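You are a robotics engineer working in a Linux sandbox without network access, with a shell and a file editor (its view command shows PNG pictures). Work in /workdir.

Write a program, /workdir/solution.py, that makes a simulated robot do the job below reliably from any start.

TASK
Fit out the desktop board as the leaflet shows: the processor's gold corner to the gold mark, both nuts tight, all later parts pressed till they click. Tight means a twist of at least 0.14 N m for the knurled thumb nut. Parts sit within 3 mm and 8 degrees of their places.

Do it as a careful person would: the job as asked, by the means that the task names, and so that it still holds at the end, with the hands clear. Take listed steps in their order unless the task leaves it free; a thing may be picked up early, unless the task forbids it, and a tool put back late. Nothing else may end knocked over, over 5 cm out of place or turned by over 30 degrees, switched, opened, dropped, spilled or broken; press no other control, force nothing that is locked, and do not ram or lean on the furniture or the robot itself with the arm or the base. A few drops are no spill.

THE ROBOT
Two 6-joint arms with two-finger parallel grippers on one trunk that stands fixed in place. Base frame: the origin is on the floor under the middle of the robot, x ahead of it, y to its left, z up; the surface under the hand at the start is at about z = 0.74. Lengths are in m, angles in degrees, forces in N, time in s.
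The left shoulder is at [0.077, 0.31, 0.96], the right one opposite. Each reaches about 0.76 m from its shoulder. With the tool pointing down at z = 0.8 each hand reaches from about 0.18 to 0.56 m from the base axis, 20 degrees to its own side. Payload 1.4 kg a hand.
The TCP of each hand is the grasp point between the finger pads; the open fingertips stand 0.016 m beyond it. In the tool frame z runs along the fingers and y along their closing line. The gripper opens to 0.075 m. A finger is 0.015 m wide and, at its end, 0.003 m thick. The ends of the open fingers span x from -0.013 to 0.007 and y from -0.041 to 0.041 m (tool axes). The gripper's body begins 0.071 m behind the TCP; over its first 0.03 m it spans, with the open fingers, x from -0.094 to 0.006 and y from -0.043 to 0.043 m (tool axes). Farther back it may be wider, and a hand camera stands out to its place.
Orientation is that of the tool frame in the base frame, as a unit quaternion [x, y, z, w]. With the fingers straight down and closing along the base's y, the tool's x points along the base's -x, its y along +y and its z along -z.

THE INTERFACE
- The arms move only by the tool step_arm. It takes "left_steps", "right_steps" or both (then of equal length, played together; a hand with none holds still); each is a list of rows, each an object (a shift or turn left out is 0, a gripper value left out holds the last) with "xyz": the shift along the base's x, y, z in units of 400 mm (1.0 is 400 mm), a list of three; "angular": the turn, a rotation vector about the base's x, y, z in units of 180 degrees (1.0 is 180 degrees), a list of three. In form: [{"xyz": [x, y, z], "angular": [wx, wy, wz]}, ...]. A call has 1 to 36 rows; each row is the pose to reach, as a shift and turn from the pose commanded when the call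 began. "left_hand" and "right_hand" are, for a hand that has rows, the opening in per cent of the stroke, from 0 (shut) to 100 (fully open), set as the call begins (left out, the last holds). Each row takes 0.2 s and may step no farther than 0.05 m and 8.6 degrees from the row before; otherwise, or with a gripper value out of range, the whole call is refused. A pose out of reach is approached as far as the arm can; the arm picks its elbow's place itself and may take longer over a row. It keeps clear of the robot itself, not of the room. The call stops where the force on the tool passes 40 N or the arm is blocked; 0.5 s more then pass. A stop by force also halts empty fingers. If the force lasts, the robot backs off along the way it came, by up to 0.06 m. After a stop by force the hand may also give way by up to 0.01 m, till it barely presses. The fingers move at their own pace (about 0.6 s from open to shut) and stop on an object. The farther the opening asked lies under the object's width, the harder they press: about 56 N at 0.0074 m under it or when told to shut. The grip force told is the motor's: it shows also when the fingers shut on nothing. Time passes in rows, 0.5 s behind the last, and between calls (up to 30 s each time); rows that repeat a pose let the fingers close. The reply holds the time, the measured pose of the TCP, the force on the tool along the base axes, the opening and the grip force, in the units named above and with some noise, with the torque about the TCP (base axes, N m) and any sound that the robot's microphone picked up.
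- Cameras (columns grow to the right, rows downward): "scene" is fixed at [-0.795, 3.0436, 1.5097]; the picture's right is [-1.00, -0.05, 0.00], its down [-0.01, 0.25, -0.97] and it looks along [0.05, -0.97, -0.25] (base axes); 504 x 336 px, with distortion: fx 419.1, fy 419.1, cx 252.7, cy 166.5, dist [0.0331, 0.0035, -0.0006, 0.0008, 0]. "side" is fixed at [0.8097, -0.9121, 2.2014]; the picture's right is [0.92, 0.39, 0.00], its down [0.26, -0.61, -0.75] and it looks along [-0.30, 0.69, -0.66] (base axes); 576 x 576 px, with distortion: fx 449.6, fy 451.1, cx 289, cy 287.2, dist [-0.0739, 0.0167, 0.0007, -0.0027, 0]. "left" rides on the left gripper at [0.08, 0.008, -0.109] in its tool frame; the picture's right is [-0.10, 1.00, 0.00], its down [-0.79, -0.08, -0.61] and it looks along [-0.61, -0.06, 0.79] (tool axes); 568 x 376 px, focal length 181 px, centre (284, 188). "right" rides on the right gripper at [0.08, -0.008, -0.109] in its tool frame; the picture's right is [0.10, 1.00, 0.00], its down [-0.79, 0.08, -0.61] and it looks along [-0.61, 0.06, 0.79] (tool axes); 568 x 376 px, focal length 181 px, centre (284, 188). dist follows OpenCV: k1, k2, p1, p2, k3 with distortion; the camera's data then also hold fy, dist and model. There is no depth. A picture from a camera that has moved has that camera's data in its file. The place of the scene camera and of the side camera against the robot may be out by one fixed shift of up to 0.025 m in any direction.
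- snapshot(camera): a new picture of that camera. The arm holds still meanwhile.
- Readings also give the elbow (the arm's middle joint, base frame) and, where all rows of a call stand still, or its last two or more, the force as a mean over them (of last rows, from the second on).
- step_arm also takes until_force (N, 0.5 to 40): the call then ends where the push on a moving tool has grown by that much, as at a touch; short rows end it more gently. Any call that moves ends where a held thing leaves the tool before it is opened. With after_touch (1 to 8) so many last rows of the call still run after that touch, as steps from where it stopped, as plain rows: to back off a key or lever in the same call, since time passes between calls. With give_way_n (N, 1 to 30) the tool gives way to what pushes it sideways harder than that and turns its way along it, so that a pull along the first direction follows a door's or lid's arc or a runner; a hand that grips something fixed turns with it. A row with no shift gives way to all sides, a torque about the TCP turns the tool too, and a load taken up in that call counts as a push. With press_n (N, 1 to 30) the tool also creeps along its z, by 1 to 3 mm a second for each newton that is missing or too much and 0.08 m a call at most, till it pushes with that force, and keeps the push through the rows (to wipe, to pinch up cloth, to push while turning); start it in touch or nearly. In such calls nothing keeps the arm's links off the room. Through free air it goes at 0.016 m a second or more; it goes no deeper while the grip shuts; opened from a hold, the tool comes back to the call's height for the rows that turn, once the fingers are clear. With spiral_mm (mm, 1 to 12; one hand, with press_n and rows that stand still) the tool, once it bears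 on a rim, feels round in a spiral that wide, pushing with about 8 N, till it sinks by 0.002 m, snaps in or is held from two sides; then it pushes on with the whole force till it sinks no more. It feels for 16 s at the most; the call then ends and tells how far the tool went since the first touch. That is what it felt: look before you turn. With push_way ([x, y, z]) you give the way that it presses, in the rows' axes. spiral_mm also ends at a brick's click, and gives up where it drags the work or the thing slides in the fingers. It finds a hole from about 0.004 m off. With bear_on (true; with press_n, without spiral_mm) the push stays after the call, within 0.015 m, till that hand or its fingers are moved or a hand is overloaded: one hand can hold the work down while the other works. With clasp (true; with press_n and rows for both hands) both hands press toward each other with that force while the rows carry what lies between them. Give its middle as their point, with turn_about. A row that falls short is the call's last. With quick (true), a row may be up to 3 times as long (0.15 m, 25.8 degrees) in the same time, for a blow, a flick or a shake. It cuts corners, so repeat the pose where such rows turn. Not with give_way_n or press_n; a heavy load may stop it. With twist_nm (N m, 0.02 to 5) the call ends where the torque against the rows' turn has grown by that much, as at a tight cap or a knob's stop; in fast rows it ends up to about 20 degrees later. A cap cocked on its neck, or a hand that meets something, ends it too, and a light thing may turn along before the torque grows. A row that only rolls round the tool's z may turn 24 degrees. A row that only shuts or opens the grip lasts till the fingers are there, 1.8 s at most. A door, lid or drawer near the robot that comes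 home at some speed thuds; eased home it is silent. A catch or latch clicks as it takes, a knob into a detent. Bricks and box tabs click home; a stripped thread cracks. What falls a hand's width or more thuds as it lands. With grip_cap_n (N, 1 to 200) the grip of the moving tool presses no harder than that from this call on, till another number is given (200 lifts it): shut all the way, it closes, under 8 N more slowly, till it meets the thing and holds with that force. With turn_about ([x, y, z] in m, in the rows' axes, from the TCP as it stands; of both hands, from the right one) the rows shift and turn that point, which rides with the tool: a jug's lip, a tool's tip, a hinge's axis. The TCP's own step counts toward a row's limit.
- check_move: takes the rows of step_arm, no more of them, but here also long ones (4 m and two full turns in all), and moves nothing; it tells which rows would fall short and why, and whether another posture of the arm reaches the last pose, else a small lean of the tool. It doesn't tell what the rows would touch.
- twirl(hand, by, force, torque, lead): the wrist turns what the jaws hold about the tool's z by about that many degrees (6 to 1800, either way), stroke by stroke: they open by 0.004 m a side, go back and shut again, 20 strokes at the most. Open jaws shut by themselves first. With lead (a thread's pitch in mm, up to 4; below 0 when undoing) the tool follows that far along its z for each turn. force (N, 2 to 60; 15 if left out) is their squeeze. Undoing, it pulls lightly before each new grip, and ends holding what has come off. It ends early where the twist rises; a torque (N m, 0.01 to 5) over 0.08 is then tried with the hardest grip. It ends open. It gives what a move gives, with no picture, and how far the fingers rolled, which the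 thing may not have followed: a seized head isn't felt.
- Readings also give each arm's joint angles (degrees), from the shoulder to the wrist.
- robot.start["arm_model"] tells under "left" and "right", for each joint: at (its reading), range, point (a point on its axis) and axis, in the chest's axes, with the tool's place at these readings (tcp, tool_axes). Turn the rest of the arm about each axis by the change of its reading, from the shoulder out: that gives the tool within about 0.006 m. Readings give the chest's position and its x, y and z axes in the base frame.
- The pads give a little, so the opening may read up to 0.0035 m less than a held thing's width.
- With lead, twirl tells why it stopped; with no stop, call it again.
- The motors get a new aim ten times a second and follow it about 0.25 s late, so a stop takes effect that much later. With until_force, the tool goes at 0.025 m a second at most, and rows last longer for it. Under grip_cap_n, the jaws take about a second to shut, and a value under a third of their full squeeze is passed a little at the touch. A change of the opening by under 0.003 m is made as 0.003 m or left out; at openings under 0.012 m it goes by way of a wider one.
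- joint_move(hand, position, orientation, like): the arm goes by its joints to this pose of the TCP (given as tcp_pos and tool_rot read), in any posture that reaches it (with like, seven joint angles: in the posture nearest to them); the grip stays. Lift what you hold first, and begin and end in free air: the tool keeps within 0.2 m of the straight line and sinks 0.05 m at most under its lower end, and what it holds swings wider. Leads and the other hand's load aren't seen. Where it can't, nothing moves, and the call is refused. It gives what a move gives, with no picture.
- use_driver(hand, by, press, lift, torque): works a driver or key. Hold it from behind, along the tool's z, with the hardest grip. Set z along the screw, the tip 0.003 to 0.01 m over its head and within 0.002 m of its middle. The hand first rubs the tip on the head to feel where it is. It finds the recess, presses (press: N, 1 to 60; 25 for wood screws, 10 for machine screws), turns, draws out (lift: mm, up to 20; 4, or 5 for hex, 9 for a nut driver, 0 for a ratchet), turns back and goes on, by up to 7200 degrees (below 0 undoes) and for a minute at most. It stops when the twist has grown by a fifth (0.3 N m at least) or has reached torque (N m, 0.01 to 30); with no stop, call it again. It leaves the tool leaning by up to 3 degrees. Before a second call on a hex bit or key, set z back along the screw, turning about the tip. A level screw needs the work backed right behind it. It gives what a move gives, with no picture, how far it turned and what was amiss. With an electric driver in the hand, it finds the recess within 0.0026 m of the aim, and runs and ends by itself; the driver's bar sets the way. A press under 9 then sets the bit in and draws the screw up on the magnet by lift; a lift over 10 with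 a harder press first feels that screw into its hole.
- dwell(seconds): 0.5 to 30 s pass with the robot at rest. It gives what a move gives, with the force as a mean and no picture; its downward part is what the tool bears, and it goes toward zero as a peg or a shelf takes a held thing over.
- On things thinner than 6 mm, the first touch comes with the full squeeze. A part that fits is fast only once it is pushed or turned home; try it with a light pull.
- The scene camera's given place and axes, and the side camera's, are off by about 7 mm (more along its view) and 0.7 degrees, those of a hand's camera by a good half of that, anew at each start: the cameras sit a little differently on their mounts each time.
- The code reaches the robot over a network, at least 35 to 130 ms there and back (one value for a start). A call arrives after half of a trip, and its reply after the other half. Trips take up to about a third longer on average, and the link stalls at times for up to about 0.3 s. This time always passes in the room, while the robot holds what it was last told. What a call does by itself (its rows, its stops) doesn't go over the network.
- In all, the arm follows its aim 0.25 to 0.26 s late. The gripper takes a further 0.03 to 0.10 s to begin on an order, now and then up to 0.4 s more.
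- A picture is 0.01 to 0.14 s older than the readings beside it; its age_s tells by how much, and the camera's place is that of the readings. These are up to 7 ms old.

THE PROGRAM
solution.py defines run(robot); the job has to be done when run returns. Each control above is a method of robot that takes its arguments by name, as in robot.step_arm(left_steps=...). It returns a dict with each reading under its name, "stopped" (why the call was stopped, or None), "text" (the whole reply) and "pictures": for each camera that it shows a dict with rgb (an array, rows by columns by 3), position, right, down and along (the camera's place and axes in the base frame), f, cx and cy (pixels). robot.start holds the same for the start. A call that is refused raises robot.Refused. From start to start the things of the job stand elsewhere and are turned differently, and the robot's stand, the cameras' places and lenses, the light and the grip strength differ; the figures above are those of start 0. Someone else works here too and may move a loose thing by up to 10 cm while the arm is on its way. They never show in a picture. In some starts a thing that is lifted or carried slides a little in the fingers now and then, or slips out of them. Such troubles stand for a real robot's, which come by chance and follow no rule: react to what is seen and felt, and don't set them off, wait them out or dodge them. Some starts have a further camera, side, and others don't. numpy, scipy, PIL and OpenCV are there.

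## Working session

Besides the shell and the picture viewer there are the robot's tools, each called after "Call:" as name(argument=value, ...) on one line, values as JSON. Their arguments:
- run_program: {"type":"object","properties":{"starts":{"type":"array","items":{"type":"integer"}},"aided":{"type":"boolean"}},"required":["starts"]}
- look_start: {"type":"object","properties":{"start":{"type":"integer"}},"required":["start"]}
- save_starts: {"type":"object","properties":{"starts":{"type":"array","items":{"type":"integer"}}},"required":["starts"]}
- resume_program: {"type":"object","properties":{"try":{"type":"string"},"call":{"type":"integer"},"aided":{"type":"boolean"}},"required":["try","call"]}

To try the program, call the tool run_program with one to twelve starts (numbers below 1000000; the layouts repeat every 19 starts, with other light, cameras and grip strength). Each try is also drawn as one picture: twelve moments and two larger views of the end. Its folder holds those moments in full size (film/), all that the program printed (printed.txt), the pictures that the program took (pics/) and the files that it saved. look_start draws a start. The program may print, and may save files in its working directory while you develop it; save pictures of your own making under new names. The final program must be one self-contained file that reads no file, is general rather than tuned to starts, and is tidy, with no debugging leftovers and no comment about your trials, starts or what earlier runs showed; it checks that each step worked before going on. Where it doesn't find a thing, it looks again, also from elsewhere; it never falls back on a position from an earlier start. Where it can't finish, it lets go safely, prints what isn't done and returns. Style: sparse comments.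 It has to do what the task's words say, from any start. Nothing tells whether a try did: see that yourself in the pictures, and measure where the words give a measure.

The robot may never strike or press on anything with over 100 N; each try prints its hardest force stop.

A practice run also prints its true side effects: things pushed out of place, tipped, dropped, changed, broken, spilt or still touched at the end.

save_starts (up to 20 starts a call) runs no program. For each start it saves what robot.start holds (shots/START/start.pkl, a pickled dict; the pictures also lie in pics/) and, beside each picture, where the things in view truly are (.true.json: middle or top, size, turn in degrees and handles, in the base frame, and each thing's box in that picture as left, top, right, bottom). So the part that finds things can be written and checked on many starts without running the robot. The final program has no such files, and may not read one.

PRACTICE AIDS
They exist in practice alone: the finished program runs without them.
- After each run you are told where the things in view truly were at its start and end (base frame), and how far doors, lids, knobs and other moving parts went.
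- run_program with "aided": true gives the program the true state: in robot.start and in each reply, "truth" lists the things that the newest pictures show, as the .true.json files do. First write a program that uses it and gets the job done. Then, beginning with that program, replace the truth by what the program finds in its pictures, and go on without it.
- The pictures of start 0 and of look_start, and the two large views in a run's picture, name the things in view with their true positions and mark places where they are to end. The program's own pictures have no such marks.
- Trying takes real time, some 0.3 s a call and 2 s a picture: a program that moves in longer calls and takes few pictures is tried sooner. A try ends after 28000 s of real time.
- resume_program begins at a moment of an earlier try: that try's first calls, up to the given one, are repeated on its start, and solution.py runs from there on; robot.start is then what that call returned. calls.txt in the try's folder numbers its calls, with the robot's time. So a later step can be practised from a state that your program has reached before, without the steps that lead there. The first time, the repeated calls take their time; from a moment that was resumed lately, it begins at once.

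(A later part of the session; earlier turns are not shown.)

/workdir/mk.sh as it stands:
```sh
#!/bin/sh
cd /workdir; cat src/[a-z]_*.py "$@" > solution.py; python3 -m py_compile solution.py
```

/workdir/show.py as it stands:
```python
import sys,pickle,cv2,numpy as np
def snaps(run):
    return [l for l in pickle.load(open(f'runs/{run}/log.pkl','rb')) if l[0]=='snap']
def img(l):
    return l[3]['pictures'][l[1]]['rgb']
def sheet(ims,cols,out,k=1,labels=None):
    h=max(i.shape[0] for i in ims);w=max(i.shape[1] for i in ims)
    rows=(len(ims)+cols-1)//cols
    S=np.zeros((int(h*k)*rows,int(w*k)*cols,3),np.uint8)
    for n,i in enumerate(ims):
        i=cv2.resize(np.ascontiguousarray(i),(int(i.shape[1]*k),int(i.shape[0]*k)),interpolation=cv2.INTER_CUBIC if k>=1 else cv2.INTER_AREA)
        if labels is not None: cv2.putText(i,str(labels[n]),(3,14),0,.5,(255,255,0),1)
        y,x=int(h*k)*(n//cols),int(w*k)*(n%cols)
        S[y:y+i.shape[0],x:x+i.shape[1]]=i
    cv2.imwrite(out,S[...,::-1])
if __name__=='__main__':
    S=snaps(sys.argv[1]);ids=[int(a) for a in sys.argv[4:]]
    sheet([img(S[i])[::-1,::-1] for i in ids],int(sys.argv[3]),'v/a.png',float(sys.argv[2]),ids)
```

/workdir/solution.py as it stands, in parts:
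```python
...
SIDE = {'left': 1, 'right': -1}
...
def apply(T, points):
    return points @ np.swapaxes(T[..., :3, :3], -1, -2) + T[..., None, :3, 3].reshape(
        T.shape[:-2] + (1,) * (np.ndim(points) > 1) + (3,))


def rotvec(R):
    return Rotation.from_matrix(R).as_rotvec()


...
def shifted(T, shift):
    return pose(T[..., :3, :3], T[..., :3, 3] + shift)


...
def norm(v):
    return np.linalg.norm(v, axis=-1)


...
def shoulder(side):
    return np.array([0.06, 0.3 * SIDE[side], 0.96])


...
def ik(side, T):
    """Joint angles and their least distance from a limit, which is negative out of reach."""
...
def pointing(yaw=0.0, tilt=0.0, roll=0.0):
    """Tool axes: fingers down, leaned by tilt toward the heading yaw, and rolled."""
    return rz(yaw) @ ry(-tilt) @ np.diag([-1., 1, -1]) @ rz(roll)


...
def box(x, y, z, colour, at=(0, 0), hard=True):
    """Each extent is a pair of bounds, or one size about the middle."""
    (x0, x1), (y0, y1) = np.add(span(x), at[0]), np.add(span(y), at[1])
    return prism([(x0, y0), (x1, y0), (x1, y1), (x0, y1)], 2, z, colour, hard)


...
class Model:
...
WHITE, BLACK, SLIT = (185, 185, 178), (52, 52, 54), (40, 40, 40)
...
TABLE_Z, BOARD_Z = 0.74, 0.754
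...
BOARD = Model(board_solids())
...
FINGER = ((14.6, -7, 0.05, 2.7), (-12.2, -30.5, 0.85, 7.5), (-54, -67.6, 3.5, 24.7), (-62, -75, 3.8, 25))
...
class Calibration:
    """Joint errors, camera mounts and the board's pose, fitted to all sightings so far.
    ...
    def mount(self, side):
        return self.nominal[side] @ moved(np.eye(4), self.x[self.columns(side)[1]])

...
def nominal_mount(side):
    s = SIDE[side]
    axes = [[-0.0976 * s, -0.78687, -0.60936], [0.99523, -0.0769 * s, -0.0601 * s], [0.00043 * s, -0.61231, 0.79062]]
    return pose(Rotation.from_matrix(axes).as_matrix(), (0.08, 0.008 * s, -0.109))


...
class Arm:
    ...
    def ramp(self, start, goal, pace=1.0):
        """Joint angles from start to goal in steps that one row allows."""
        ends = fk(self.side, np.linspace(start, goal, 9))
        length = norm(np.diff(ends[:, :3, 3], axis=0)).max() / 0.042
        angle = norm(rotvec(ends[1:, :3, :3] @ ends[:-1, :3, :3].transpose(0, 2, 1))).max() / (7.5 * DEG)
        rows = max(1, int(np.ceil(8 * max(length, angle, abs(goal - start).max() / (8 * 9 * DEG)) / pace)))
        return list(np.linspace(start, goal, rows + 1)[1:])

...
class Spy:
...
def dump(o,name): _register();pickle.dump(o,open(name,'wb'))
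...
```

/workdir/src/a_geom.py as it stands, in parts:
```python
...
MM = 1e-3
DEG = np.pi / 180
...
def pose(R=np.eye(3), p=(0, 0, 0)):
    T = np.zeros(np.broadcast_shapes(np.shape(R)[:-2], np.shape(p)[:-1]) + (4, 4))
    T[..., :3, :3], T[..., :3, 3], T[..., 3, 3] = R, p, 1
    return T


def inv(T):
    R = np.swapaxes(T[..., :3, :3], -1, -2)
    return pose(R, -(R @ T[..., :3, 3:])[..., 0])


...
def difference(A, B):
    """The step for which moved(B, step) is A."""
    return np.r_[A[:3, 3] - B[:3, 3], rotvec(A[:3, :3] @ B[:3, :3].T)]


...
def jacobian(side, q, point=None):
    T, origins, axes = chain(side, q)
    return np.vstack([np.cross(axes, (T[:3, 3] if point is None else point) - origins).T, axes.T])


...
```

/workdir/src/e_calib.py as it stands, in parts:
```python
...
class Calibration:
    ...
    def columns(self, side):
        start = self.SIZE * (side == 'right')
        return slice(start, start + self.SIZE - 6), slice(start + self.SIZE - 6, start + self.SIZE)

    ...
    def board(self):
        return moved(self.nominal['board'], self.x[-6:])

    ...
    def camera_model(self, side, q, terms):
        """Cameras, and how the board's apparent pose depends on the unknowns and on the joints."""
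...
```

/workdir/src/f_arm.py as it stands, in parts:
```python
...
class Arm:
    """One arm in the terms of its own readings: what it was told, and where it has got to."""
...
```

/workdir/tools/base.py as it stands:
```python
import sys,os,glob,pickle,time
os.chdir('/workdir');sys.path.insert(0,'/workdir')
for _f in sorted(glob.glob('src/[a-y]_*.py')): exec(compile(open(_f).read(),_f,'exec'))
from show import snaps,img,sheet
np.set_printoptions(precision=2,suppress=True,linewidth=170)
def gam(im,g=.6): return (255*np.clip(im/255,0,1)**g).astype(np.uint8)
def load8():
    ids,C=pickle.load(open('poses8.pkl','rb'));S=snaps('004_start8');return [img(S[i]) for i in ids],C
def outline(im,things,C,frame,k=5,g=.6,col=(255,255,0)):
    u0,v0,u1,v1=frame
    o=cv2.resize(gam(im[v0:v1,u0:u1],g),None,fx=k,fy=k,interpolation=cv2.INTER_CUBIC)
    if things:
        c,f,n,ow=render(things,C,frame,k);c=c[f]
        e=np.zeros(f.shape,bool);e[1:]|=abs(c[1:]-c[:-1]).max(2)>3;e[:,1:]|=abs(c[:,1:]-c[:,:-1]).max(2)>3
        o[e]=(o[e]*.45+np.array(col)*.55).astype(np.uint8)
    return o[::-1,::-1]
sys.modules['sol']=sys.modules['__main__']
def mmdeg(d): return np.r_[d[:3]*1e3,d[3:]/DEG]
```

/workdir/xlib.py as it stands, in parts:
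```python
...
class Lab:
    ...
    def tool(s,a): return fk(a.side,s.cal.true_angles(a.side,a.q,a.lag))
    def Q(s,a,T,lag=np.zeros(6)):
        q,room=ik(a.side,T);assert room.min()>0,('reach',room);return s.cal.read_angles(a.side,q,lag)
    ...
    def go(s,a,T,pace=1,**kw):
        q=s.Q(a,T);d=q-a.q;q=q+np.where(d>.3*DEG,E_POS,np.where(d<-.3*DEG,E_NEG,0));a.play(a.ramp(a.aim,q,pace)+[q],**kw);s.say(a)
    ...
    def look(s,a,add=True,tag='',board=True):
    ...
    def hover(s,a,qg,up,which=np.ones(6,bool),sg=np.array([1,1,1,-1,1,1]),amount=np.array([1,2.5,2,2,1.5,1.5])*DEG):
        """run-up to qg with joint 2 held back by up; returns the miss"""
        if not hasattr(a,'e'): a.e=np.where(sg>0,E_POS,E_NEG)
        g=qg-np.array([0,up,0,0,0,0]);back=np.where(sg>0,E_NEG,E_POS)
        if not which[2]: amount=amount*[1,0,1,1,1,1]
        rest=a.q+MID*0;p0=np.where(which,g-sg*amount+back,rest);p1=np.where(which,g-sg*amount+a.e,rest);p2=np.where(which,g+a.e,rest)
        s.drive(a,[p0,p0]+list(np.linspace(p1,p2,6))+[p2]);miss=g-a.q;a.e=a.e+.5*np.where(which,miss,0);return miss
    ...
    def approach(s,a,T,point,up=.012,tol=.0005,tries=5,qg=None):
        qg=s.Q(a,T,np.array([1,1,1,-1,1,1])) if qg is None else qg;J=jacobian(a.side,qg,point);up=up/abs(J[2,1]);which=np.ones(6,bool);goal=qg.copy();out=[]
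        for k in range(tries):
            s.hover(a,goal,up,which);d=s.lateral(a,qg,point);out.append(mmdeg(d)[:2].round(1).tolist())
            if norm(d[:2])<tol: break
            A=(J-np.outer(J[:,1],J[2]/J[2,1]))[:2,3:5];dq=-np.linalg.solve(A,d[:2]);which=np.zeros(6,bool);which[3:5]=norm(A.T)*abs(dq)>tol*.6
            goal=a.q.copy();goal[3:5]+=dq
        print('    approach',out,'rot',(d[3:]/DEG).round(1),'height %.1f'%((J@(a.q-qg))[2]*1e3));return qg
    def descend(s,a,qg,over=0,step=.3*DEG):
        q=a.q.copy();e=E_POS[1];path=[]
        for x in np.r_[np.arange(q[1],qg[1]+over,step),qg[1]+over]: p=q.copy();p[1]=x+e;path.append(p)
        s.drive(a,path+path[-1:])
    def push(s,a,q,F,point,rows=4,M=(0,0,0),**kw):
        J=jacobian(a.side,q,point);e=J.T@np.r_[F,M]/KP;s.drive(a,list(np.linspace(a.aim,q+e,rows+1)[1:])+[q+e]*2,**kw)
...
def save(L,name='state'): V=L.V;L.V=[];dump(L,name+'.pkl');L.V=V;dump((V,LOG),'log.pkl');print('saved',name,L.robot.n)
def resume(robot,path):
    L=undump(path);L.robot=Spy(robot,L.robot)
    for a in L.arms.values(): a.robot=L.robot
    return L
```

```bash
cd /workdir; cat > x4.py <<'EOF'
def run(robot):
    L=resume(robot,'/workdir/runs/010_start8/held.pkl');robot=L.robot;R=L.arms['right'];cal=L.cal
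    try:
        seat=lambda d:cal.board@pose(p=(-.048+d[0]*MM,-.015+d[1]*MM,.003+d[2]*MM))
        aim=lambda d:seat(d)@inv(L.held['right'][1])
        def where(tag,add=False):
            v=L.look(R,add,tag);T=v.tool@L.held['right'][1];return mmdeg(difference(inv(v.board)@T,pose(p=(-.048,-.015,.003))))
        p=seat((0,0,3))[:3,3];rng=np.random.default_rng(1)
        for k in range(2): L.approach(R,aim((0,0,2.7)),p,.008,.004);where('cal',True)
        for k in range(30):
            off=np.array([.3,0])+rng.uniform(-1.5,1.5,2)*(1 if k%3==0 else [1,0] if k%3==1 else [0,1])
            qg=L.Q(R,aim((*off,2.7)),np.array([1,1,1,-1,1,1]));J=jacobian('right',qg,p);L.hover(R,qg,.007/abs(J[2,1]));h=where('hover')
            w=cal.board[:3,:3].T@J[:3,1];pred=h[:3]-w*(h[2]-2.8)/w[2]
            L.descend(R,qg,.5*DEG);d=where('down')
            L.push(R,R.q+[0,1.4*DEG,0,0,0,0],(0,0,-12),p);e=where('press')
            print(k,off.round(1),'h %.1f'%h[2],'pred',pred[:2].round(1),'down',d[[0,1,2,5]].round(1),'press',e[:3].round(1),'IN' if e[2]<1 else '')
            L.push(R,R.q,(0,0,6),p,rows=1);L.go(R,aim((0,0,20)),.5)
    finally: save(L)
EOF
./mk.sh xlib.py x4.py
```

```text
(no output)
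```

Call:
resume_program(try="010_start8", call=26)

```text
start 8: the program ran to its end; ended at 358 s after 244 calls; force stops 0; side effects: desktop processor is still touched; picture: runs/012_start8/film.png
truly, at the start (base frame, m): desktop processor middle [0.324, -0.253, 0.756], turned -84.0 degrees; socket frame middle [0.344, -0.379, 0.757], turned -84.0 degrees; finned cooler middle [0.536, -0.275, 0.757], turned -92.0 degrees; knurled thumb nut middle [0.686, -0.194, 0.752], turned 50.0 degrees; knurled thumb nut middle [0.69, -0.238, 0.752], turned -10.0 degrees; cooler fan middle [0.623, -0.277, 0.747], turned 28.0 degrees; red memory stick middle [0.388, 0.341, 0.763], turned -90.0 degrees; red memory stick middle [0.388, 0.295, 0.763], turned -90.0 degrees; stick drive middle [0.405, -0.261, 0.755], turned -84.0 degrees; drive heat sink middle [0.42, -0.37, 0.758], turned -84.0 degrees; long heat sink middle [0.566, -0.425, 0.747], turned 40.0 degrees; long heat sink middle [0.326, 0.063, 0.747], turned -1.0 degrees; square heat sink middle [0.556, 0.361, 0.752], turned 0.0 degrees; twin fan video card middle [0.601, 0.261, 0.781], turned -90.0 degrees; fast network card middle [0.401, 0.151, 0.748], turned 60.0 degrees; wireless module middle [0.421, 0.391, 0.744], turned -159.0 degrees
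truly, at the end (base frame, m): desktop processor middle [0.463, -0.041, 0.78], turned -90.0 degrees; socket frame middle [0.344, -0.379, 0.757], turned -84.0 degrees; finned cooler middle [0.536, -0.275, 0.757], turned -92.0 degrees; knurled thumb nut middle [0.686, -0.194, 0.752], turned 50.0 degrees; knurled thumb nut middle [0.69, -0.238, 0.752], turned -10.0 degrees; cooler fan middle [0.623, -0.277, 0.747], turned 28.0 degrees; red memory stick middle [0.388, 0.341, 0.763], turned -90.0 degrees; red memory stick middle [0.388, 0.295, 0.763], turned -90.0 degrees; stick drive middle [0.405, -0.261, 0.755], turned -84.0 degrees; drive heat sink middle [0.42, -0.37, 0.758], turned -84.0 degrees; long heat sink middle [0.566, -0.425, 0.747], turned 40.0 degrees; long heat sink middle [0.326, 0.063, 0.747], turned -1.0 degrees; square heat sink middle [0.556, 0.361, 0.752], turned 0.0 degrees; clock cell middle [0.542, 0.179, 0.755], turned -90.0 degrees; twin fan video card middle [0.601, 0.261, 0.781], turned -90.0 degrees; fast network card middle [0.401, 0.151, 0.748], turned 60.0 degrees
press [ 0.5 -1.   2.7] 
3 [ 1.3 -0.3] h 11.3 pred [2.3 0.1] down [ 1.9  0.2  1.9 -0.1] press [1.9 0.2 1.9] 
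4 [0.4 0. ] h 9.3 pred [ 0.7 -0.1] down [0.2 0.1 1.  0.4] press [ 0.1  0.1 -0.2] IN
5 [0.3 0.1] h 11.5 pred [0.7 0.9] down [-0.1  0.4 -0.2  0.3] press [-0.1  0.4 -0.2] IN
6 [-0.2  0.9] h 10.5 pred [-1.2  0.7] down [-0.4  0.9  1.5  0. ] press [-0.   0.5 -0.2] IN
7 [-0.3  0. ] h 9.5 pred [-0.2 -0.6] down [-0.1 -0.3  1.1 -0.2] press [ 0.   0.2 -0.2] IN
8 [ 0.3 -0.3] h 7.7 pred [0.6 0. ] down [ 0.  -0.   0.9  0.1] press [-0.   0.  -0.2] IN
9 [-0.6 -0.7] h 8.1 pred [-0.8 -1.8] down [-0.8 -1.6  2.9  0.1] press [-0.8 -1.6  2.9] 
10 [1.1 0. ] h 10.6 pred [ 1.4 -0.1] down [ 1.  -0.1  1.8  0.2] press [ 0.2  0.  -0.1] IN
11 [0.3 1.4] h 10.5 pred [0.8 0.7] down [ 0.   0.3 -0.2 -0.1] press [-0.   0.3 -0.3] IN
12 [1.7 0.7] h 8.3 pred [ 0.8 -0.5] down [ 0.  -0.1  0.7 -0.1] press [ 0.   0.1 -0.1] IN
13 [0.4 0. ] h 11.2 pred [ 1.1 -0. ] down [ 0.2  0.1 -0.1 -0.1] press [ 0.2  0.1 -0.2] IN
14 [0.3 1.4] h 10.7 pred [1.4 0.8] down [ 0.2  0.2 -0.2  0.2] press [ 0.2  0.2 -0.3] IN
15 [ 0.3 -1.2] h 8.8 pred [-0.7 -2. ] down [-0.9 -1.4  2.9  0.1] press [-0.9 -1.4  2.8] 
16 [0.7 0. ] h 8.5 pred [1.3 0.5] down [1.1 0.7 2.  0.2] press [ 0.1  0.1 -0.1] IN
17 [0.3 1.3] h 10.1 pred [-0.9  0.2] down [-1.7 -0.1  2.4 -0. ] press [-1.8 -0.1  2.4] 
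18 [-1.1  0.1] h 10.0 pred [-1.3 -0.2] down [-1.6 -0.   2.3  0.3] press [-1.6 -0.   2.3] 
19 [0.2 0. ] h 10.5 pred [ 0.2 -0.4] down [-0.1 -0.3  0.9  0. ] press [-0.  -0.  -0.2] IN
20 [0.3 1.1] h 8.7 pred [1.2 1.3] down [ 0.   0.3 -0.1  0.2] press [ 0.1  0.3 -0.2] IN
21 [ 0.6 -0.7] h 9.9 pred [ 0.8 -2. ] down [ 0.6 -2.   2.8  0.1] press [ 0.6 -2.   2.8] 
22 [1.3 0. ] h 8.5 pred [ 1.2 -0. ] down [ 0.  -0.   0.2  0. ] press [-0.  -0.  -0.3] IN
220 press d [ 0.04 -0.72 -1.85 -0.19 -1.07 -0.14] share 0.46 n 200
23 [0.3 0.8] h 7.3 pred [-0.5  0.4] down [-0.5  0.4  1.3  0. ] press [-0.4 -0.  -3.5] IN
24 [-0.8  1. ] h 9.0 pred [-1.2 -0. ] down [-1.6 -0.1  2.1 -0. ] press [-1.6 -0.1  0.6] IN
25 [0.8 0. ] h 9.7 pred [-0.7  0.3] down [-1.5  0.2  0.5  0.2] press [-1.5  0.2  0.6] IN
26 [0.3 0.9] h 10.2 pred [ 1.8 -0.2] down [ 1.  -0.4  0.9 -0.1] press [ 0.1  0.1 -0. ] IN
27 [-0.6 -1.3] h 11.1 pred [-0.6 -1.1] down [-1.4 -0.3  0.8  0.1] press [-0.6 -0.1 -0.2] IN
28 [1.4 0. ] h 6.0 pred [ 1.5 -0.3] down [ 0.5 -0.1  0.5  0.2] press [ 0.5 -0.  -0.3] IN
29 [ 0.3 -0.1] h 8.7 pred [ 0.6 -0.8] down [-0.4 -0.4  0.7  0.1] press [-0.3 -0.  -0.2] IN
saved state 270
```

```bash
cd /workdir
python - <<'EOF'
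import cv2,numpy as np
ims=[cv2.resize(cv2.imread(f'shots/{s}/pics/000_right.png')[::-1,::-1],None,fx=.8,fy=.8,interpolation=cv2.INTER_AREA) for s in range(16)]
cv2.imwrite('v/a.png',np.vstack([np.hstack(ims[i:i+4]) for i in range(0,16,4)]))
EOF
```

```text
(no output)
```

View /workdir/v/a.png

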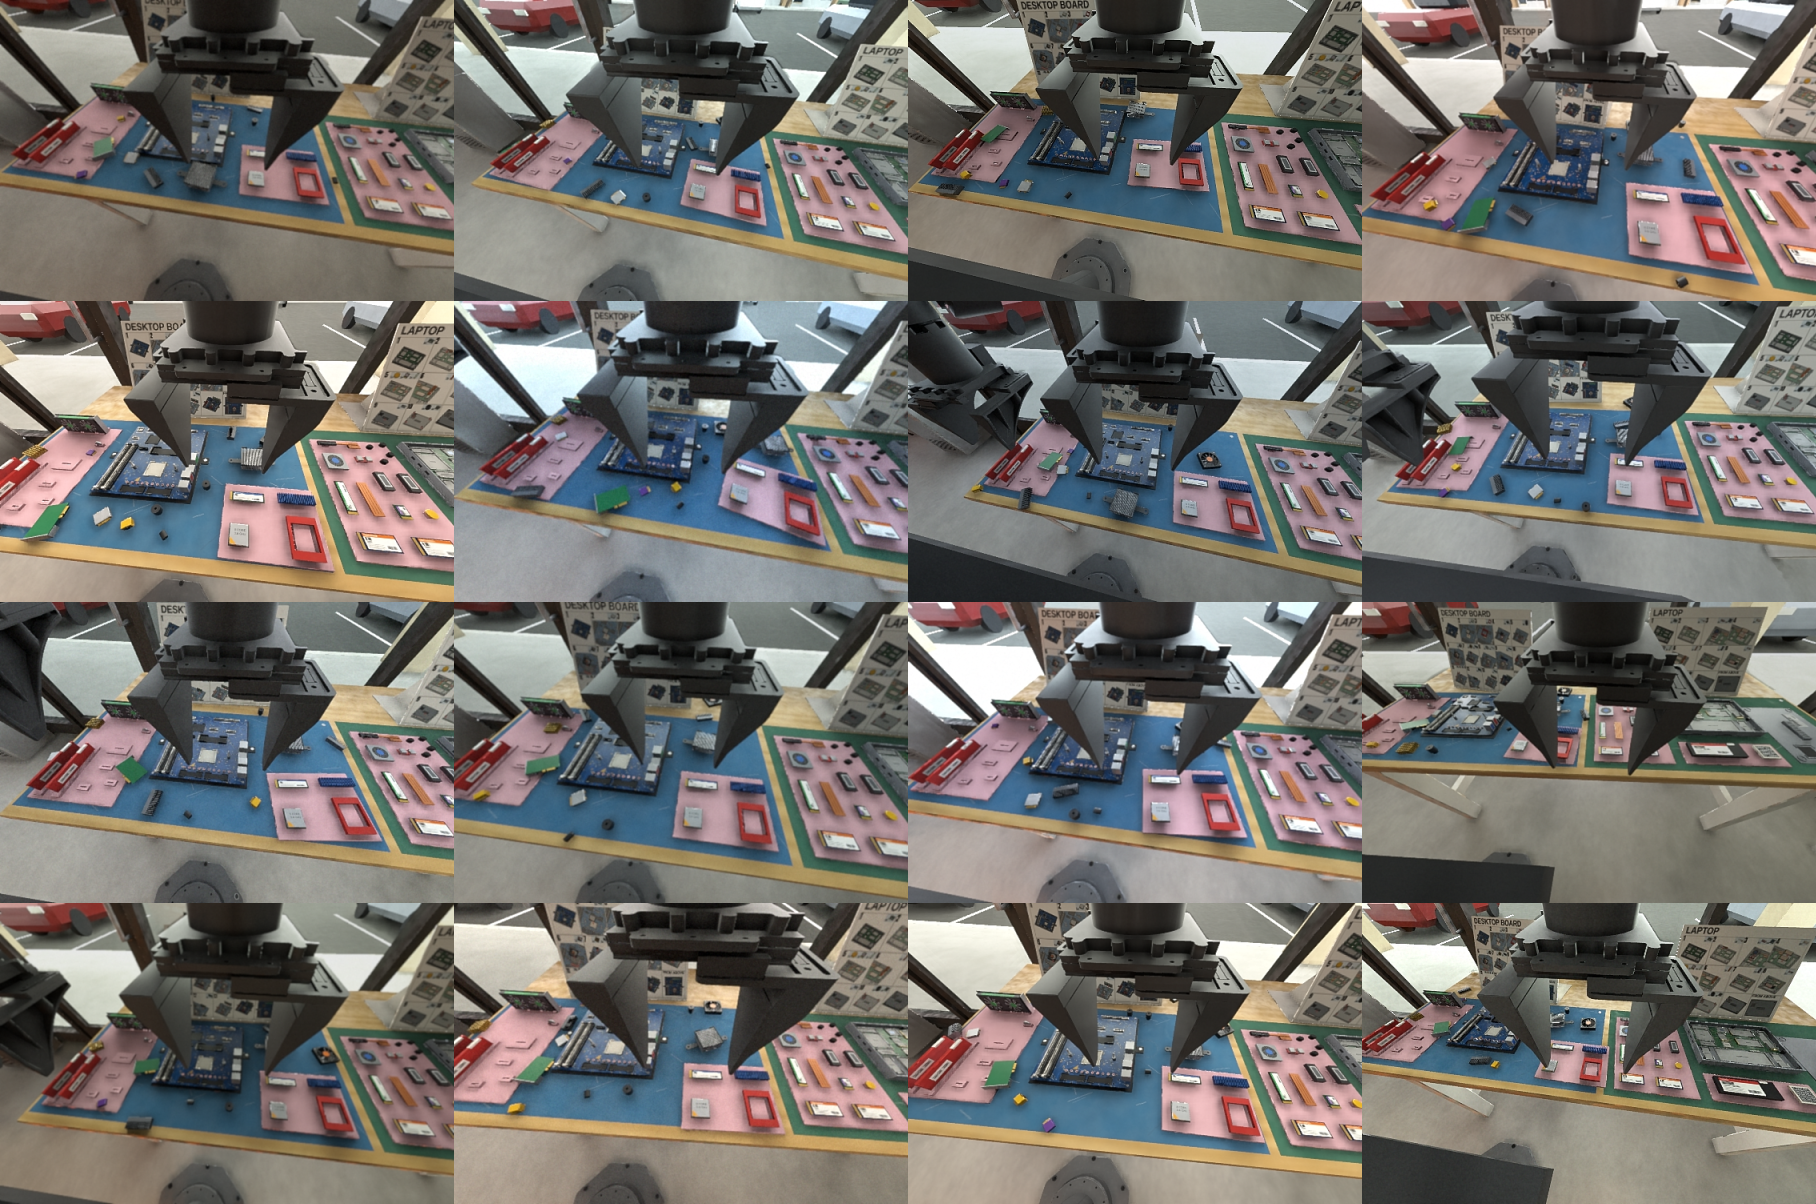

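```bash
cd /workdir; cat > src/g_terrain.py <<'EOF'


# ---------------------------------------------------------------- room for the hands

class Terrain:
    """The height of everything on the table, and how far points are from it."""

    CORNER, PITCH, SHAPE = np.array([0.08, -0.8]), 0.0015, (620, 1040)
    RADII = np.array([0, 1.5, 3, 4.5, 7.5, 12, 18, 27]) * MM

    def __init__(self, things, level=TABLE_Z):
        height = np.full(self.SHAPE, level, np.float32)
        bodies = [apply(T, s.corners) for model, T in things for s in model.solids if s.hard]
        for corners in sorted(bodies, key=lambda c: c[:, 2].max()):
            if corners[:, 2].max() > level:
                outline = cv2.convexHull(np.round((corners[:, 1::-1] - self.CORNER[::-1]) / self.PITCH * 16).astype(np.int32))
                cv2.fillConvexPoly(height, outline, float(corners[:, 2].max()), shift=4)
        levels = [height]
        for step in np.round(np.diff(self.RADII) / self.PITCH).astype(int):
            levels.append(cv2.dilate(levels[-1], cv2.getStructuringElement(cv2.MORPH_ELLIPSE, (2 * step + 1,) * 2)))
        self.levels = np.stack(levels, -1)
        self.reach = np.r_[0, (self.RADII[1:] + self.RADII[:-1]) / 2].astype(np.float32)

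    def heights(self, points):
        cells = np.clip(np.round((points[..., :2] - self.CORNER) / self.PITCH).astype(int), 0, np.subtract(self.SHAPE, 1))
        return self.levels[cells[..., 0], cells[..., 1]]

    def distance(self, points, floor=None):
        """Negative within things. Whatever is no higher than floor is left out."""
        heights = self.heights(points)
        above = points[..., 2:].astype(np.float32) - heights
        if floor is not None:
            above[heights <= floor] = 1
        beside = np.hypot(self.reach, np.maximum(above, 0)).min(-1)
        return np.where(above[..., 0] < 0, above[..., 0], np.minimum(beside, self.RADII[-1]))

    def clearance(self, poses, points, floor=None):
        """The least distance of balls, given as x, y, z and radius, at each of the poses."""
        return (self.distance(apply(poses, points[:, :3]), floor) - points[:, 3]).min(-1)


def finger_points(opening):
    z, back, inner, outer = np.array(FINGER)[::-1].T
    points = []
    for level in (14.6, 11, 7, 2, -4, -12, -21, -31, -42, -54):
        rear = np.interp(level, z, back)
        for x in np.linspace(rear, 5.5, 3 + int(-rear / 22)):
            for y in (np.interp(level, z, inner), np.interp(level, z, outer))[level < 7:]:
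                points += [(x, s * (opening / MM / 2 + y), level, 0) for s in (1, -1)]
    return np.array(points) * MM


def body_points(opening):
    """The gripper's body, the camera with its bracket, and the wrist."""
    reach = opening / MM / 2 + 26
    points = [(x, y, -71, 0) for x in np.linspace(-94, 6, 6) for y in np.linspace(-43, 43, 5)]
    points += [(x, y, z, 0) for x in (-78, -50, -22, 6) for y in (-reach, reach) for z in (-62, -76)]
    points += [(x, y, -101, 0) for x in (-94, -44, 6) for y in (-44, 0, 44)]
    points += [(87, 0, -118, 19), (62, 0, -133, 10), (35, 0, -149, 10), (8, 0, -160, 14)]
    points += [(-44 + 24 * np.cos(a), 24 * np.sin(a), z, 16) for a in np.arange(6) * np.pi / 3 for z in (-125, -165, -200)]
    return np.array(points) * MM


def hand_points(opening):
    return np.vstack([finger_points(opening), body_points(opening)])
EOF
cat > x5.py <<'EOF'
PARK={s:ik(s,pose(pointing(35*SIDE[s]*DEG),(.27,.45*SIDE[s],.98)))[0] for s in SIDE}
def viewpoint(L,a,terrain,target,distance):
    radial=np.arctan2(*(target-shoulder(a.side))[1::-1]);mt=L.cal.mount(a.side)
    yaw,tilt,off,far=[g.ravel() for g in np.meshgrid(np.arange(-30,31,15)*DEG,np.arange(-20,56,5)*DEG,np.arange(5,36,5)*DEG,[1,1.15,1.3,1.5])]
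    R=pointing(radial+yaw,tilt);sight=np.einsum('nij,nj->ni',R,np.c_[-np.sin(off),0*off,np.cos(off)])
    T=pose(R,target-sight*(distance*far)[:,None]-R@mt[:3,3]);q,room=ik(a.side,T)
    cost=(1+sight[:,2])*3+(far-1)*2+((off-15*DEG)/(20*DEG))**2*.4+abs(yaw)*.1
    ok=np.flatnonzero(room>5*DEG);ok=ok[np.argsort(cost[ok])][:400];ok=ok[terrain.clearance(T[ok],hand_points(.075))>.007]
    return T[ok[0]]
def run(robot):
    robot=Spy(robot);L=Lab(robot);cal=L.cal;PL=[]
    for a in L.arms.values():
        def play(path,opening=None,a=a,f=a.play,**kw):
            q0,a0=a.q,a.aim;r=f(path,opening,**kw);PL.append((a.side,q0,a0,np.array(path),a.q,a.force));return r
        a.play=play
    try:
        a=L.arms['left'];a.play(a.ramp(a.aim,PARK['left']))
        for side in('right','left'):
            a=L.arms[side];k=-SIDE[side]
            L.go(a,pose(pointing(15*k*DEG,25*DEG),(.44,-.05-.09*k,.95)));L.look(a,tag='first');b=cal.board[:3,3]
            for y,t,r,p in((45,10,-50,(-.07,-.07,.90)),(10,45,20,(.05,-.09,.90)),(30,15,80,(-.08,-.10,.91)),(60,35,0,(-.06,0,.89))):
                T=pose(pointing(y*k*DEG,t*DEG,r*k*DEG),(b[0]+p[0],b[1]+p[1]*k,p[2]))
                while ik(side,T)[1]<5*DEG: T=shifted(T,.03*(shoulder(side)-T[:3,3])*[1,1,0])
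                L.go(a,T);L.look(a,tag='cal')
            ter=Terrain([(Model([box((170,400),600,(0,300),WHITE)]),cal.board)],.84)
            for x,y in((-.17,.10),(-.16,.33),(.10,.37),(.12,.2)):
                L.go(a,viewpoint(L,a,ter,apply(cal.board,np.array([x,-y*k,-.01])),.24));L.look(a,tag='area')
            a.play(a.ramp(a.aim,PARK[side]))
        print('board',cal.board[:3,3]*1e3,rotvec(cal.board[:3,:3])/DEG)
    finally:
        for a in L.arms.values(): del a.play
        save(L);pickle.dump(PL,open('plays.pkl','wb'))
EOF
./mk.sh xlib.py x5.py; python - <<'EOF'
exec(open('/workdir/solution.py').read())
t=time.time();ter=Terrain([(BOARD,pose(p=(.55,0,.754)))]);print(time.time()-t,len(hand_points(.07)))
class A: side='right'
class LL: cal=Calibration({k:nominal_mount(k) for k in SIDE})
for bx,by in((.51,-.125),(.61,.03),(.51,.03),(.61,-.125)):
  B=pose(p=(bx,by,.754));ter=Terrain([(Model([box((170,400),600,(0,300),WHITE)]),B)],.84)
  for side in SIDE:
    A.side=side;k=-SIDE[side]
    for x,y in((-.17,.10),(-.16,.33),(.10,.37),(.12,.2)):
        tg=apply(B,np.array([x,-y*k,-.01]));T=viewpoint(LL,A,ter,tg,.24);C=T@LL.cal.mount(side);d=tg-C[:3,3];print(side[0],'%.2f/%d'%(norm(d),np.degrees(np.arccos(-d[2]/norm(d)))),end=' ')
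  print()
EOF
```

```text
0.042040348052978516 175
l 0.24/14 l 0.24/0 l 0.24/30 l 0.24/39 r 0.24/0 r 0.24/0 r 0.24/34 r 0.24/35 
l 0.24/9 l 0.24/9 l 0.24/44 l 0.24/44 r 0.24/14 r 0.24/9 r 0.24/44 r 0.24/49 
l 0.24/0 l 0.24/0 l 0.24/30 l 0.24/34 r 0.24/4 r 0.24/0 r 0.24/29 r 0.24/34 
l 0.24/20 l 0.24/9 l 0.24/44 l 0.24/50 r 0.24/10 r 0.24/9 r 0.24/49 r 0.24/44 
```

Call:
run_program(starts=[0,1,11])

```text
start 0: the program ran to its end; ended at 62 s after 39 calls; force stops 0; side effects: none; picture: runs/013_start0/film.png
truly, at the start (base frame, m): desktop processor middle [0.407, -0.19, 0.756], turned -89.0 degrees; socket frame middle [0.417, -0.317, 0.757], turned -89.0 degrees; finned cooler middle [0.392, -0.056, 0.757], turned -97.0 degrees; knurled thumb nut middle [0.735, -0.017, 0.752], turned -45.0 degrees; knurled thumb nut middle [0.62, -0.183, 0.752], turned -167.0 degrees; cooler fan middle [0.595, -0.271, 0.747], turned 56.0 degrees; red memory stick middle [0.435, 0.401, 0.763], turned -91.0 degrees; red memory stick middle [0.435, 0.355, 0.763], turned -91.0 degrees; stick drive middle [0.488, -0.204, 0.755], turned -89.0 degrees; drive heat sink middle [0.493, -0.314, 0.758], turned -89.0 degrees; long heat sink middle [0.702, -0.184, 0.747], turned 73.0 degrees; long heat sink middle [0.376, 0.062, 0.747], turned 50.0 degrees; square heat sink middle [0.712, 0.308, 0.747], turned 173.0 degrees; twin fan video card middle [0.647, 0.318, 0.781], turned -91.0 degrees; fast network card middle [0.44, 0.233, 0.75], turned -141.0 degrees; wireless module middle [0.422, 0.147, 0.747], turned 1.0 degrees
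truly, at the end (base frame, m): desktop processor middle [0.407, -0.19, 0.756], turned -89.0 degrees; socket frame middle [0.417, -0.317, 0.757], turned -89.0 degrees; finned cooler middle [0.392, -0.056, 0.757], turned -97.0 degrees; knurled thumb nut middle [0.735, -0.017, 0.752], turned -45.0 degrees; knurled thumb nut middle [0.62, -0.183, 0.752], turned -167.0 degrees; cooler fan middle [0.595, -0.271, 0.747], turned 56.0 degrees; red memory stick middle [0.435, 0.401, 0.763], turned -91.0 degrees; red memory stick middle [0.435, 0.355, 0.763], turned -91.0 degrees; stick drive middle [0.488, -0.204, 0.755], turned -89.0 degrees; drive heat sink middle [0.493, -0.314, 0.758], turned -89.0 degrees; long heat sink middle [0.702, -0.184, 0.747], turned 73.0 degrees; long heat sink middle [0.376, 0.062, 0.747], turned 50.0 degrees; square heat sink middle [0.712, 0.308, 0.747], turned 173.0 degrees; clock cell middle [0.587, 0.236, 0.755], turned -91.0 degrees; twin fan video card middle [0.647, 0.318, 0.781], turned -91.0 degrees; fast network card middle [0.44, 0.233, 0.75], turned -141.0 degrees
36 area d [-0.95 -4.8   1.78 -0.18 -0.24 -0.53] share 0.35 n 83
board [544.62  35.73 751.12] [0.16 1.07 1.22]
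saved state 39

start 1: the program ran to its end; ended at 63 s after 39 calls; force stops 0; side effects: none; picture: runs/013_start1/film.png
truly, at the start (base frame, m): desktop processor middle [0.404, -0.282, 0.756], turned -93.0 degrees; socket frame middle [0.404, -0.409, 0.757], turned -93.0 degrees; finned cooler middle [0.572, -0.335, 0.757], turned -87.0 degrees; knurled thumb nut middle [0.698, -0.263, 0.752], turned -160.0 degrees; knurled thumb nut middle [0.363, -0.155, 0.752], turned -63.0 degrees; cooler fan middle [0.742, -0.361, 0.747], turned 123.0 degrees; red memory stick middle [0.428, 0.293, 0.763], turned -93.0 degrees; red memory stick middle [0.425, 0.248, 0.763], turned -93.0 degrees; stick drive middle [0.483, -0.302, 0.755], turned -93.0 degrees; drive heat sink middle [0.48, -0.412, 0.758], turned -93.0 degrees; long heat sink middle [0.585, -0.241, 0.747], turned 30.0 degrees; long heat sink middle [0.362, -0.002, 0.747], turned -30.0 degrees; square heat sink middle [0.573, 0.325, 0.75], turned 84.0 degrees; twin fan video card middle [0.635, 0.201, 0.781], turned -93.0 degrees; fast network card middle [0.443, 0.335, 0.747], turned -175.0 degrees; wireless module middle [0.353, -0.077, 0.744], turned -29.0 degrees
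truly, at the end (base frame, m): desktop processor middle [0.404, -0.282, 0.756], turned -93.0 degrees; socket frame middle [0.404, -0.409, 0.757], turned -93.0 degrees; finned cooler middle [0.572, -0.335, 0.757], turned -87.0 degrees; knurled thumb nut middle [0.698, -0.263, 0.752], turned -160.0 degrees; knurled thumb nut middle [0.363, -0.155, 0.752], turned -63.0 degrees; cooler fan middle [0.742, -0.361, 0.747], turned 123.0 degrees; red memory stick middle [0.428, 0.293, 0.763], turned -93.0 degrees; red memory stick middle [0.425, 0.248, 0.763], turned -93.0 degrees; stick drive middle [0.483, -0.302, 0.755], turned -93.0 degrees; drive heat sink middle [0.48, -0.412, 0.758], turned -93.0 degrees; long heat sink middle [0.585, -0.241, 0.747], turned 30.0 degrees; long heat sink middle [0.362, -0.002, 0.747], turned -30.0 degrees; square heat sink middle [0.573, 0.325, 0.75], turned 84.0 degrees; twin fan video card middle [0.635, 0.201, 0.781], turned -93.0 degrees; fast network card middle [0.443, 0.335, 0.747], turned -175.0 degrees; wireless module middle [0.353, -0.077, 0.744], turned -29.0 degrees
19 area d [-2.68 -3.59  2.72 -0.17  0.04 -0.11] share 0.48 n 210
board [570.46 -72.65 753.02] [-0.07  0.93  0.68]
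saved state 39

start 11: the program ran to its end; ended at 66 s after 39 calls; force stops 0; side effects: none; picture: runs/013_start11/film.png
truly, at the start (base frame, m): desktop processor middle [0.445, -0.26, 0.756], turned -95.0 degrees; socket frame middle [0.442, -0.387, 0.757], turned -95.0 degrees; finned cooler middle [0.63, -0.323, 0.757], turned -79.0 degrees; knurled thumb nut middle [0.704, -0.344, 0.752], turned 133.0 degrees; knurled thumb nut middle [0.421, 0.001, 0.752], turned -137.0 degrees; cooler fan middle [0.787, -0.341, 0.747], turned 80.0 degrees; red memory stick middle [0.488, 0.341, 0.763], turned -90.0 degrees; red memory stick middle [0.488, 0.295, 0.763], turned -90.0 degrees; stick drive middle [0.524, -0.283, 0.755], turned -95.0 degrees; drive heat sink middle [0.517, -0.393, 0.758], turned -95.0 degrees; long heat sink middle [0.618, -0.446, 0.747], turned -163.0 degrees; long heat sink middle [0.381, 0.265, 0.747], turned -114.0 degrees; square heat sink middle [0.428, 0.09, 0.747], turned -81.0 degrees; twin fan video card middle [0.701, 0.261, 0.781], turned -90.0 degrees; fast network card middle [0.532, 0.15, 0.748], turned 141.0 degrees; wireless module middle [0.602, 0.126, 0.749], turned 77.0 degrees
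truly, at the end (base frame, m): desktop processor middle [0.445, -0.26, 0.756], turned -95.0 degrees; socket frame middle [0.442, -0.387, 0.757], turned -95.0 degrees; finned cooler middle [0.63, -0.323, 0.757], turned -79.0 degrees; knurled thumb nut middle [0.704, -0.344, 0.752], turned 133.0 degrees; knurled thumb nut middle [0.421, 0.001, 0.752], turned -137.0 degrees; cooler fan middle [0.787, -0.341, 0.747], turned 80.0 degrees; red memory stick middle [0.488, 0.341, 0.763], turned -90.0 degrees; red memory stick middle [0.488, 0.295, 0.763], turned -90.0 degrees; stick drive middle [0.524, -0.283, 0.755], turned -95.0 degrees; drive heat sink middle [0.517, -0.393, 0.758], turned -95.0 degrees; long heat sink middle [0.618, -0.446, 0.747], turned -163.0 degrees; long heat sink middle [0.381, 0.265, 0.747], turned -114.0 degrees; square heat sink middle [0.428, 0.09, 0.747], turned -81.0 degrees; twin fan video card middle [0.701, 0.261, 0.781], turned -90.0 degrees; fast network card middle [0.532, 0.15, 0.748], turned 141.0 degrees; wireless module middle [0.602, 0.126, 0.749], turned 77.0 degrees
board [610.92 -17.57 751.71] [0.05 0.78 0.43]
saved state 39
```

```bash
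cd /workdir; cat > t31.py <<'EOF'
exec(open('tools/base.py').read());exec(open('xlib.py').read())
for r in('013_start0','013_start1','013_start11'):
    L=pickle.load(open(f'runs/{r}/state.pkl','rb'));cal=L.cal;print(r,mmdeg(cal.x[-6:]))
    for side in SIDE:
        j,m=cal.columns(side);print(side,(cal.x[j]/DEG).reshape(5,6).round(2).tolist(),mmdeg(cal.x[m]))
        q,terms,seen,noise=[np.array(a) for a in zip(*cal.sightings[side])];cams,J,jit=cal.camera_model(side,q,terms);B=cams@seen
        print('   res',np.sqrt(np.mean([mmdeg(difference(b,cal.board))**2 for b in B],0)))
EOF
python t31.py; sed -n 1,40p sfm.py | head -60
```

```text
013_start0 [-5.38 85.73 -2.88  0.16  1.07  1.22]
left [[0.37, 0.56, -0.57, 4.58, 2.63, -0.63], [0.0, 0.02, 0.15, 0.11, 0.5, 0.02], [-0.11, -0.1, 0.01, -0.02, -0.0, 0.04], [0.24, 0.01, 0.0, -0.05, -0.47, -0.14], [-0.0, 0.01, -0.0, 0.02, 0.01, -0.04]] [-3.58 -0.22 -9.84  0.08  0.16 -0.15]
   res [0.48 0.79 0.26 0.13 0.16 0.13]
right [[1.75, 1.39, -1.83, 2.6, -1.15, -0.87], [0.0, -0.01, 0.1, 0.9, 0.36, 0.01], [-0.15, -0.08, -0.01, 0.13, -0.06, 0.01], [-0.14, 0.01, 0.02, 0.06, -0.32, -0.06], [-0.05, 0.01, 0.03, -0.01, -0.01, 0.0]] [-1.05 -0.53  0.28 -0.14  0.26 -0.03]
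   res [0.59 0.81 0.49 0.09 0.16 0.15]
013_start1 [ 20.46 -22.65  -0.98  -0.07   0.93   0.68]
left [[1.13, 0.66, -1.02, -0.35, -2.11, -0.47], [0.0, 0.04, -0.09, 0.42, 0.14, 0.01], [-0.06, -0.01, 0.01, 0.03, -0.11, 0.06], [-0.12, -0.04, 0.07, 0.08, -0.32, -0.09], [0.06, -0.01, -0.0, -0.01, 0.0, -0.04]] [-0.01  0.17 -4.31 -0.23  0.34 -0.09]
   res [0.86 1.16 0.43 0.09 0.12 0.14]
right [[0.94, 1.42, -1.88, -1.5, -1.14, -4.74], [0.0, -0.06, 0.02, 0.31, 0.15, 0.06], [-0.13, -0.02, 0.11, -0.02, -0.07, 0.07], [0.13, -0.1, -0.21, 0.02, -0.24, -0.03], [-0.03, 0.01, 0.01, -0.02, -0.02, 0.02]] [-3.2   4.17  3.87  0.03 -0.17 -0.39]
   res [0.66 0.55 0.27 0.13 0.17 0.08]
013_start11 [60.92 32.43 -2.29  0.05  0.78  0.43]
left [[-0.68, 0.25, 0.09, 0.32, 3.27, 0.94], [0.0, 0.01, -0.05, 0.5, 0.42, 0.03], [-0.09, -0.03, -0.02, 0.02, -0.08, 0.02], [-0.04, -0.03, 0.03, -0.03, -0.3, -0.23], [0.02, -0.03, -0.02, -0.01, 0.02, -0.06]] [ 1.53  0.38  7.42  0.11  0.05 -0.55]
   res [0.78 1.26 0.55 0.07 0.15 0.16]
right [[0.14, 0.57, -1.15, -0.32, 1.1, 2.47], [0.0, 0.0, 0.1, 0.4, 0.26, -0.02], [-0.09, -0.03, 0.03, -0.01, -0.09, 0.04], [0.13, -0.02, -0.12, -0.02, -0.31, -0.13], [-0.04, -0.02, 0.0, 0.02, -0.01, 0.01]] [ 1.42  4.08 -4.25  0.29  0.38 -0.16]
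   res [0.66 1.11 0.34 0.16 0.26 0.23]
exec(open('dev/kin.py').read())
from show import *
import scipy.sparse as sp, scipy.sparse.linalg as spl, sys
np.set_printoptions(precision=3,suppress=True,linewidth=170)
F,CX,CY=181.,283.5,187.5
K=np.array([[F,0,CX],[0,F,CY],[0,0,1.]])
GM=np.full((376,568),255,np.uint8);cv2.fillPoly(GM,[np.array([[228,158],[250,158],[250,250],[320,250],[320,158],[342,158],[428,255],[400,375],[170,375],[142,255]])],0)
def proj(C,P):
    c=(P-C[:3,3])@C[:3,:3];return c[...,:2]/c[...,2:]*F+[CX,CY]
def hit(C,uv,z):
    r=np.c_[(np.atleast_2d(uv)-[CX,CY])/F,np.ones(len(np.atleast_2d(uv)))]@C[:3,:3].T
    return C[:3,3]+r*((z-C[2,3])/r[:,2])[:,None]
def planeH(C,x0,y0,s,z):
    # ortho pixel (u,v) -> world (x0-v/s, y0-u/s)
    return K@C[:3,:3].T@np.c_[[0,-1/s,0],[-1/s,0,0],np.array([x0,y0,z])-C[:3,3]]
def ortho(im,C,x0,y0,s,z,W,H,mask=GM):
    Hm=planeH(C,x0,y0,s,z)
    o=cv2.warpPerspective(im,Hm,(W,H),flags=cv2.INTER_CUBIC|cv2.WARP_INVERSE_MAP)
    m=cv2.warpPerspective(mask,Hm,(W,H),flags=cv2.INTER_NEAREST|cv2.WARP_INVERSE_MAP)
    X,Y=np.meshgrid(np.arange(W),np.arange(H));d=Hm[2,0]*X+Hm[2,1]*Y+Hm[2,2]
    m[d<0.01]=0
    J=np.abs(np.linalg.det(Hm)/np.maximum(d,.01)**3)*s*s*1e-6   # px^2 per mm^2
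    return o,m,J,Hm
def ba(C,C0,P,obs,iters=8,sp_=0.01,sr=0.06,sig=0.5):
    ci,pi,uv=obs;nc,n=len(C),len(ci)
    for it in range(iters):
        R=C[ci,:3,:3];d=P[pi]-C[ci,:3,3];c=np.einsum('nji,nj->ni',R,d)
        r=c[:,:2]/c[:,2:]*F+[CX,CY]-uv
        D=np.zeros((n,2,3));D[:,0,0]=D[:,1,1]=F/c[:,2];D[:,:,2]=-F*c[:,:2]/c[:,2:]**2
        Jp=D@R.transpose(0,2,1);Jr=np.cross(Jp,d[:,None,:])
        e=np.linalg.norm(r,axis=1);sc=max(sig,4*0.5**it);w=1/np.sqrt(1+(e/sc)**2)/sig
        V=np.concatenate([-Jp,Jr,Jp],2)*w[:,None,None]
        cols=np.c_[6*ci[:,None]+np.arange(6),6*nc+3*pi[:,None]+np.arange(3)]
        J=sp.csr_matrix((V.ravel(),(np.repeat(np.arange(2*n),9),np.repeat(cols,2,0).ravel())),shape=(2*n,6*nc+3*len(P)))
        pw=np.r_[np.tile([1/sp_]*3+[1/sr]*3,nc),np.full(3*len(P),30.)]**2
        pr=np.r_[np.concatenate([np.r_[a[:3,3]-b[:3,3],rotvec(a[:3,:3]@b[:3,:3].T)] for a,b in zip(C,C0)]),np.zeros(3*len(P))]
        A=(J.T@J+sp.diags(pw)).tocsr();g=J.T@(r*w[:,None]).ravel()+pw*pr
        U=A[:6*nc,:6*nc].toarray();Wm=A[:6*nc,6*nc:];Vb=A[6*nc:,6*nc:].tobsr((3,3));Vi=sp.bsr_matrix((np.linalg.inv(Vb.data),Vb.indices,Vb.indptr)).tocsr()
        dc=np.linalg.solve(U-(Wm@Vi@Wm.T).toarray(),-(g[:6*nc]-Wm@(Vi@g[6*nc:])))
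        P=P+(Vi@(-g[6*nc:]-Wm.T@dc)).reshape(-1,3)
```

```bash
cd /workdir; python - <<'EOF'
import json,glob,cv2,numpy as np
print({(j['f'],j['cx'],j['cy']) for j in [json.load(open(f)) for f in glob.glob('shots/*/pics/000_[lr]*t.json')]})
fs=sorted(f for f in glob.glob('runs/013_start11/pics/*.png') if '/000_' not in f)
ims=[cv2.resize(cv2.imread(f)[::-1,::-1],None,fx=.8,fy=.8,interpolation=cv2.INTER_AREA) for f in fs];ims+=[ims[0]*0]*2
cv2.imwrite('v/a.png',np.vstack([np.hstack(ims[i:i+4]) for i in range(0,20,4)]))
EOF
```

```text
{(181.0, 284.0, 188.0)}
```

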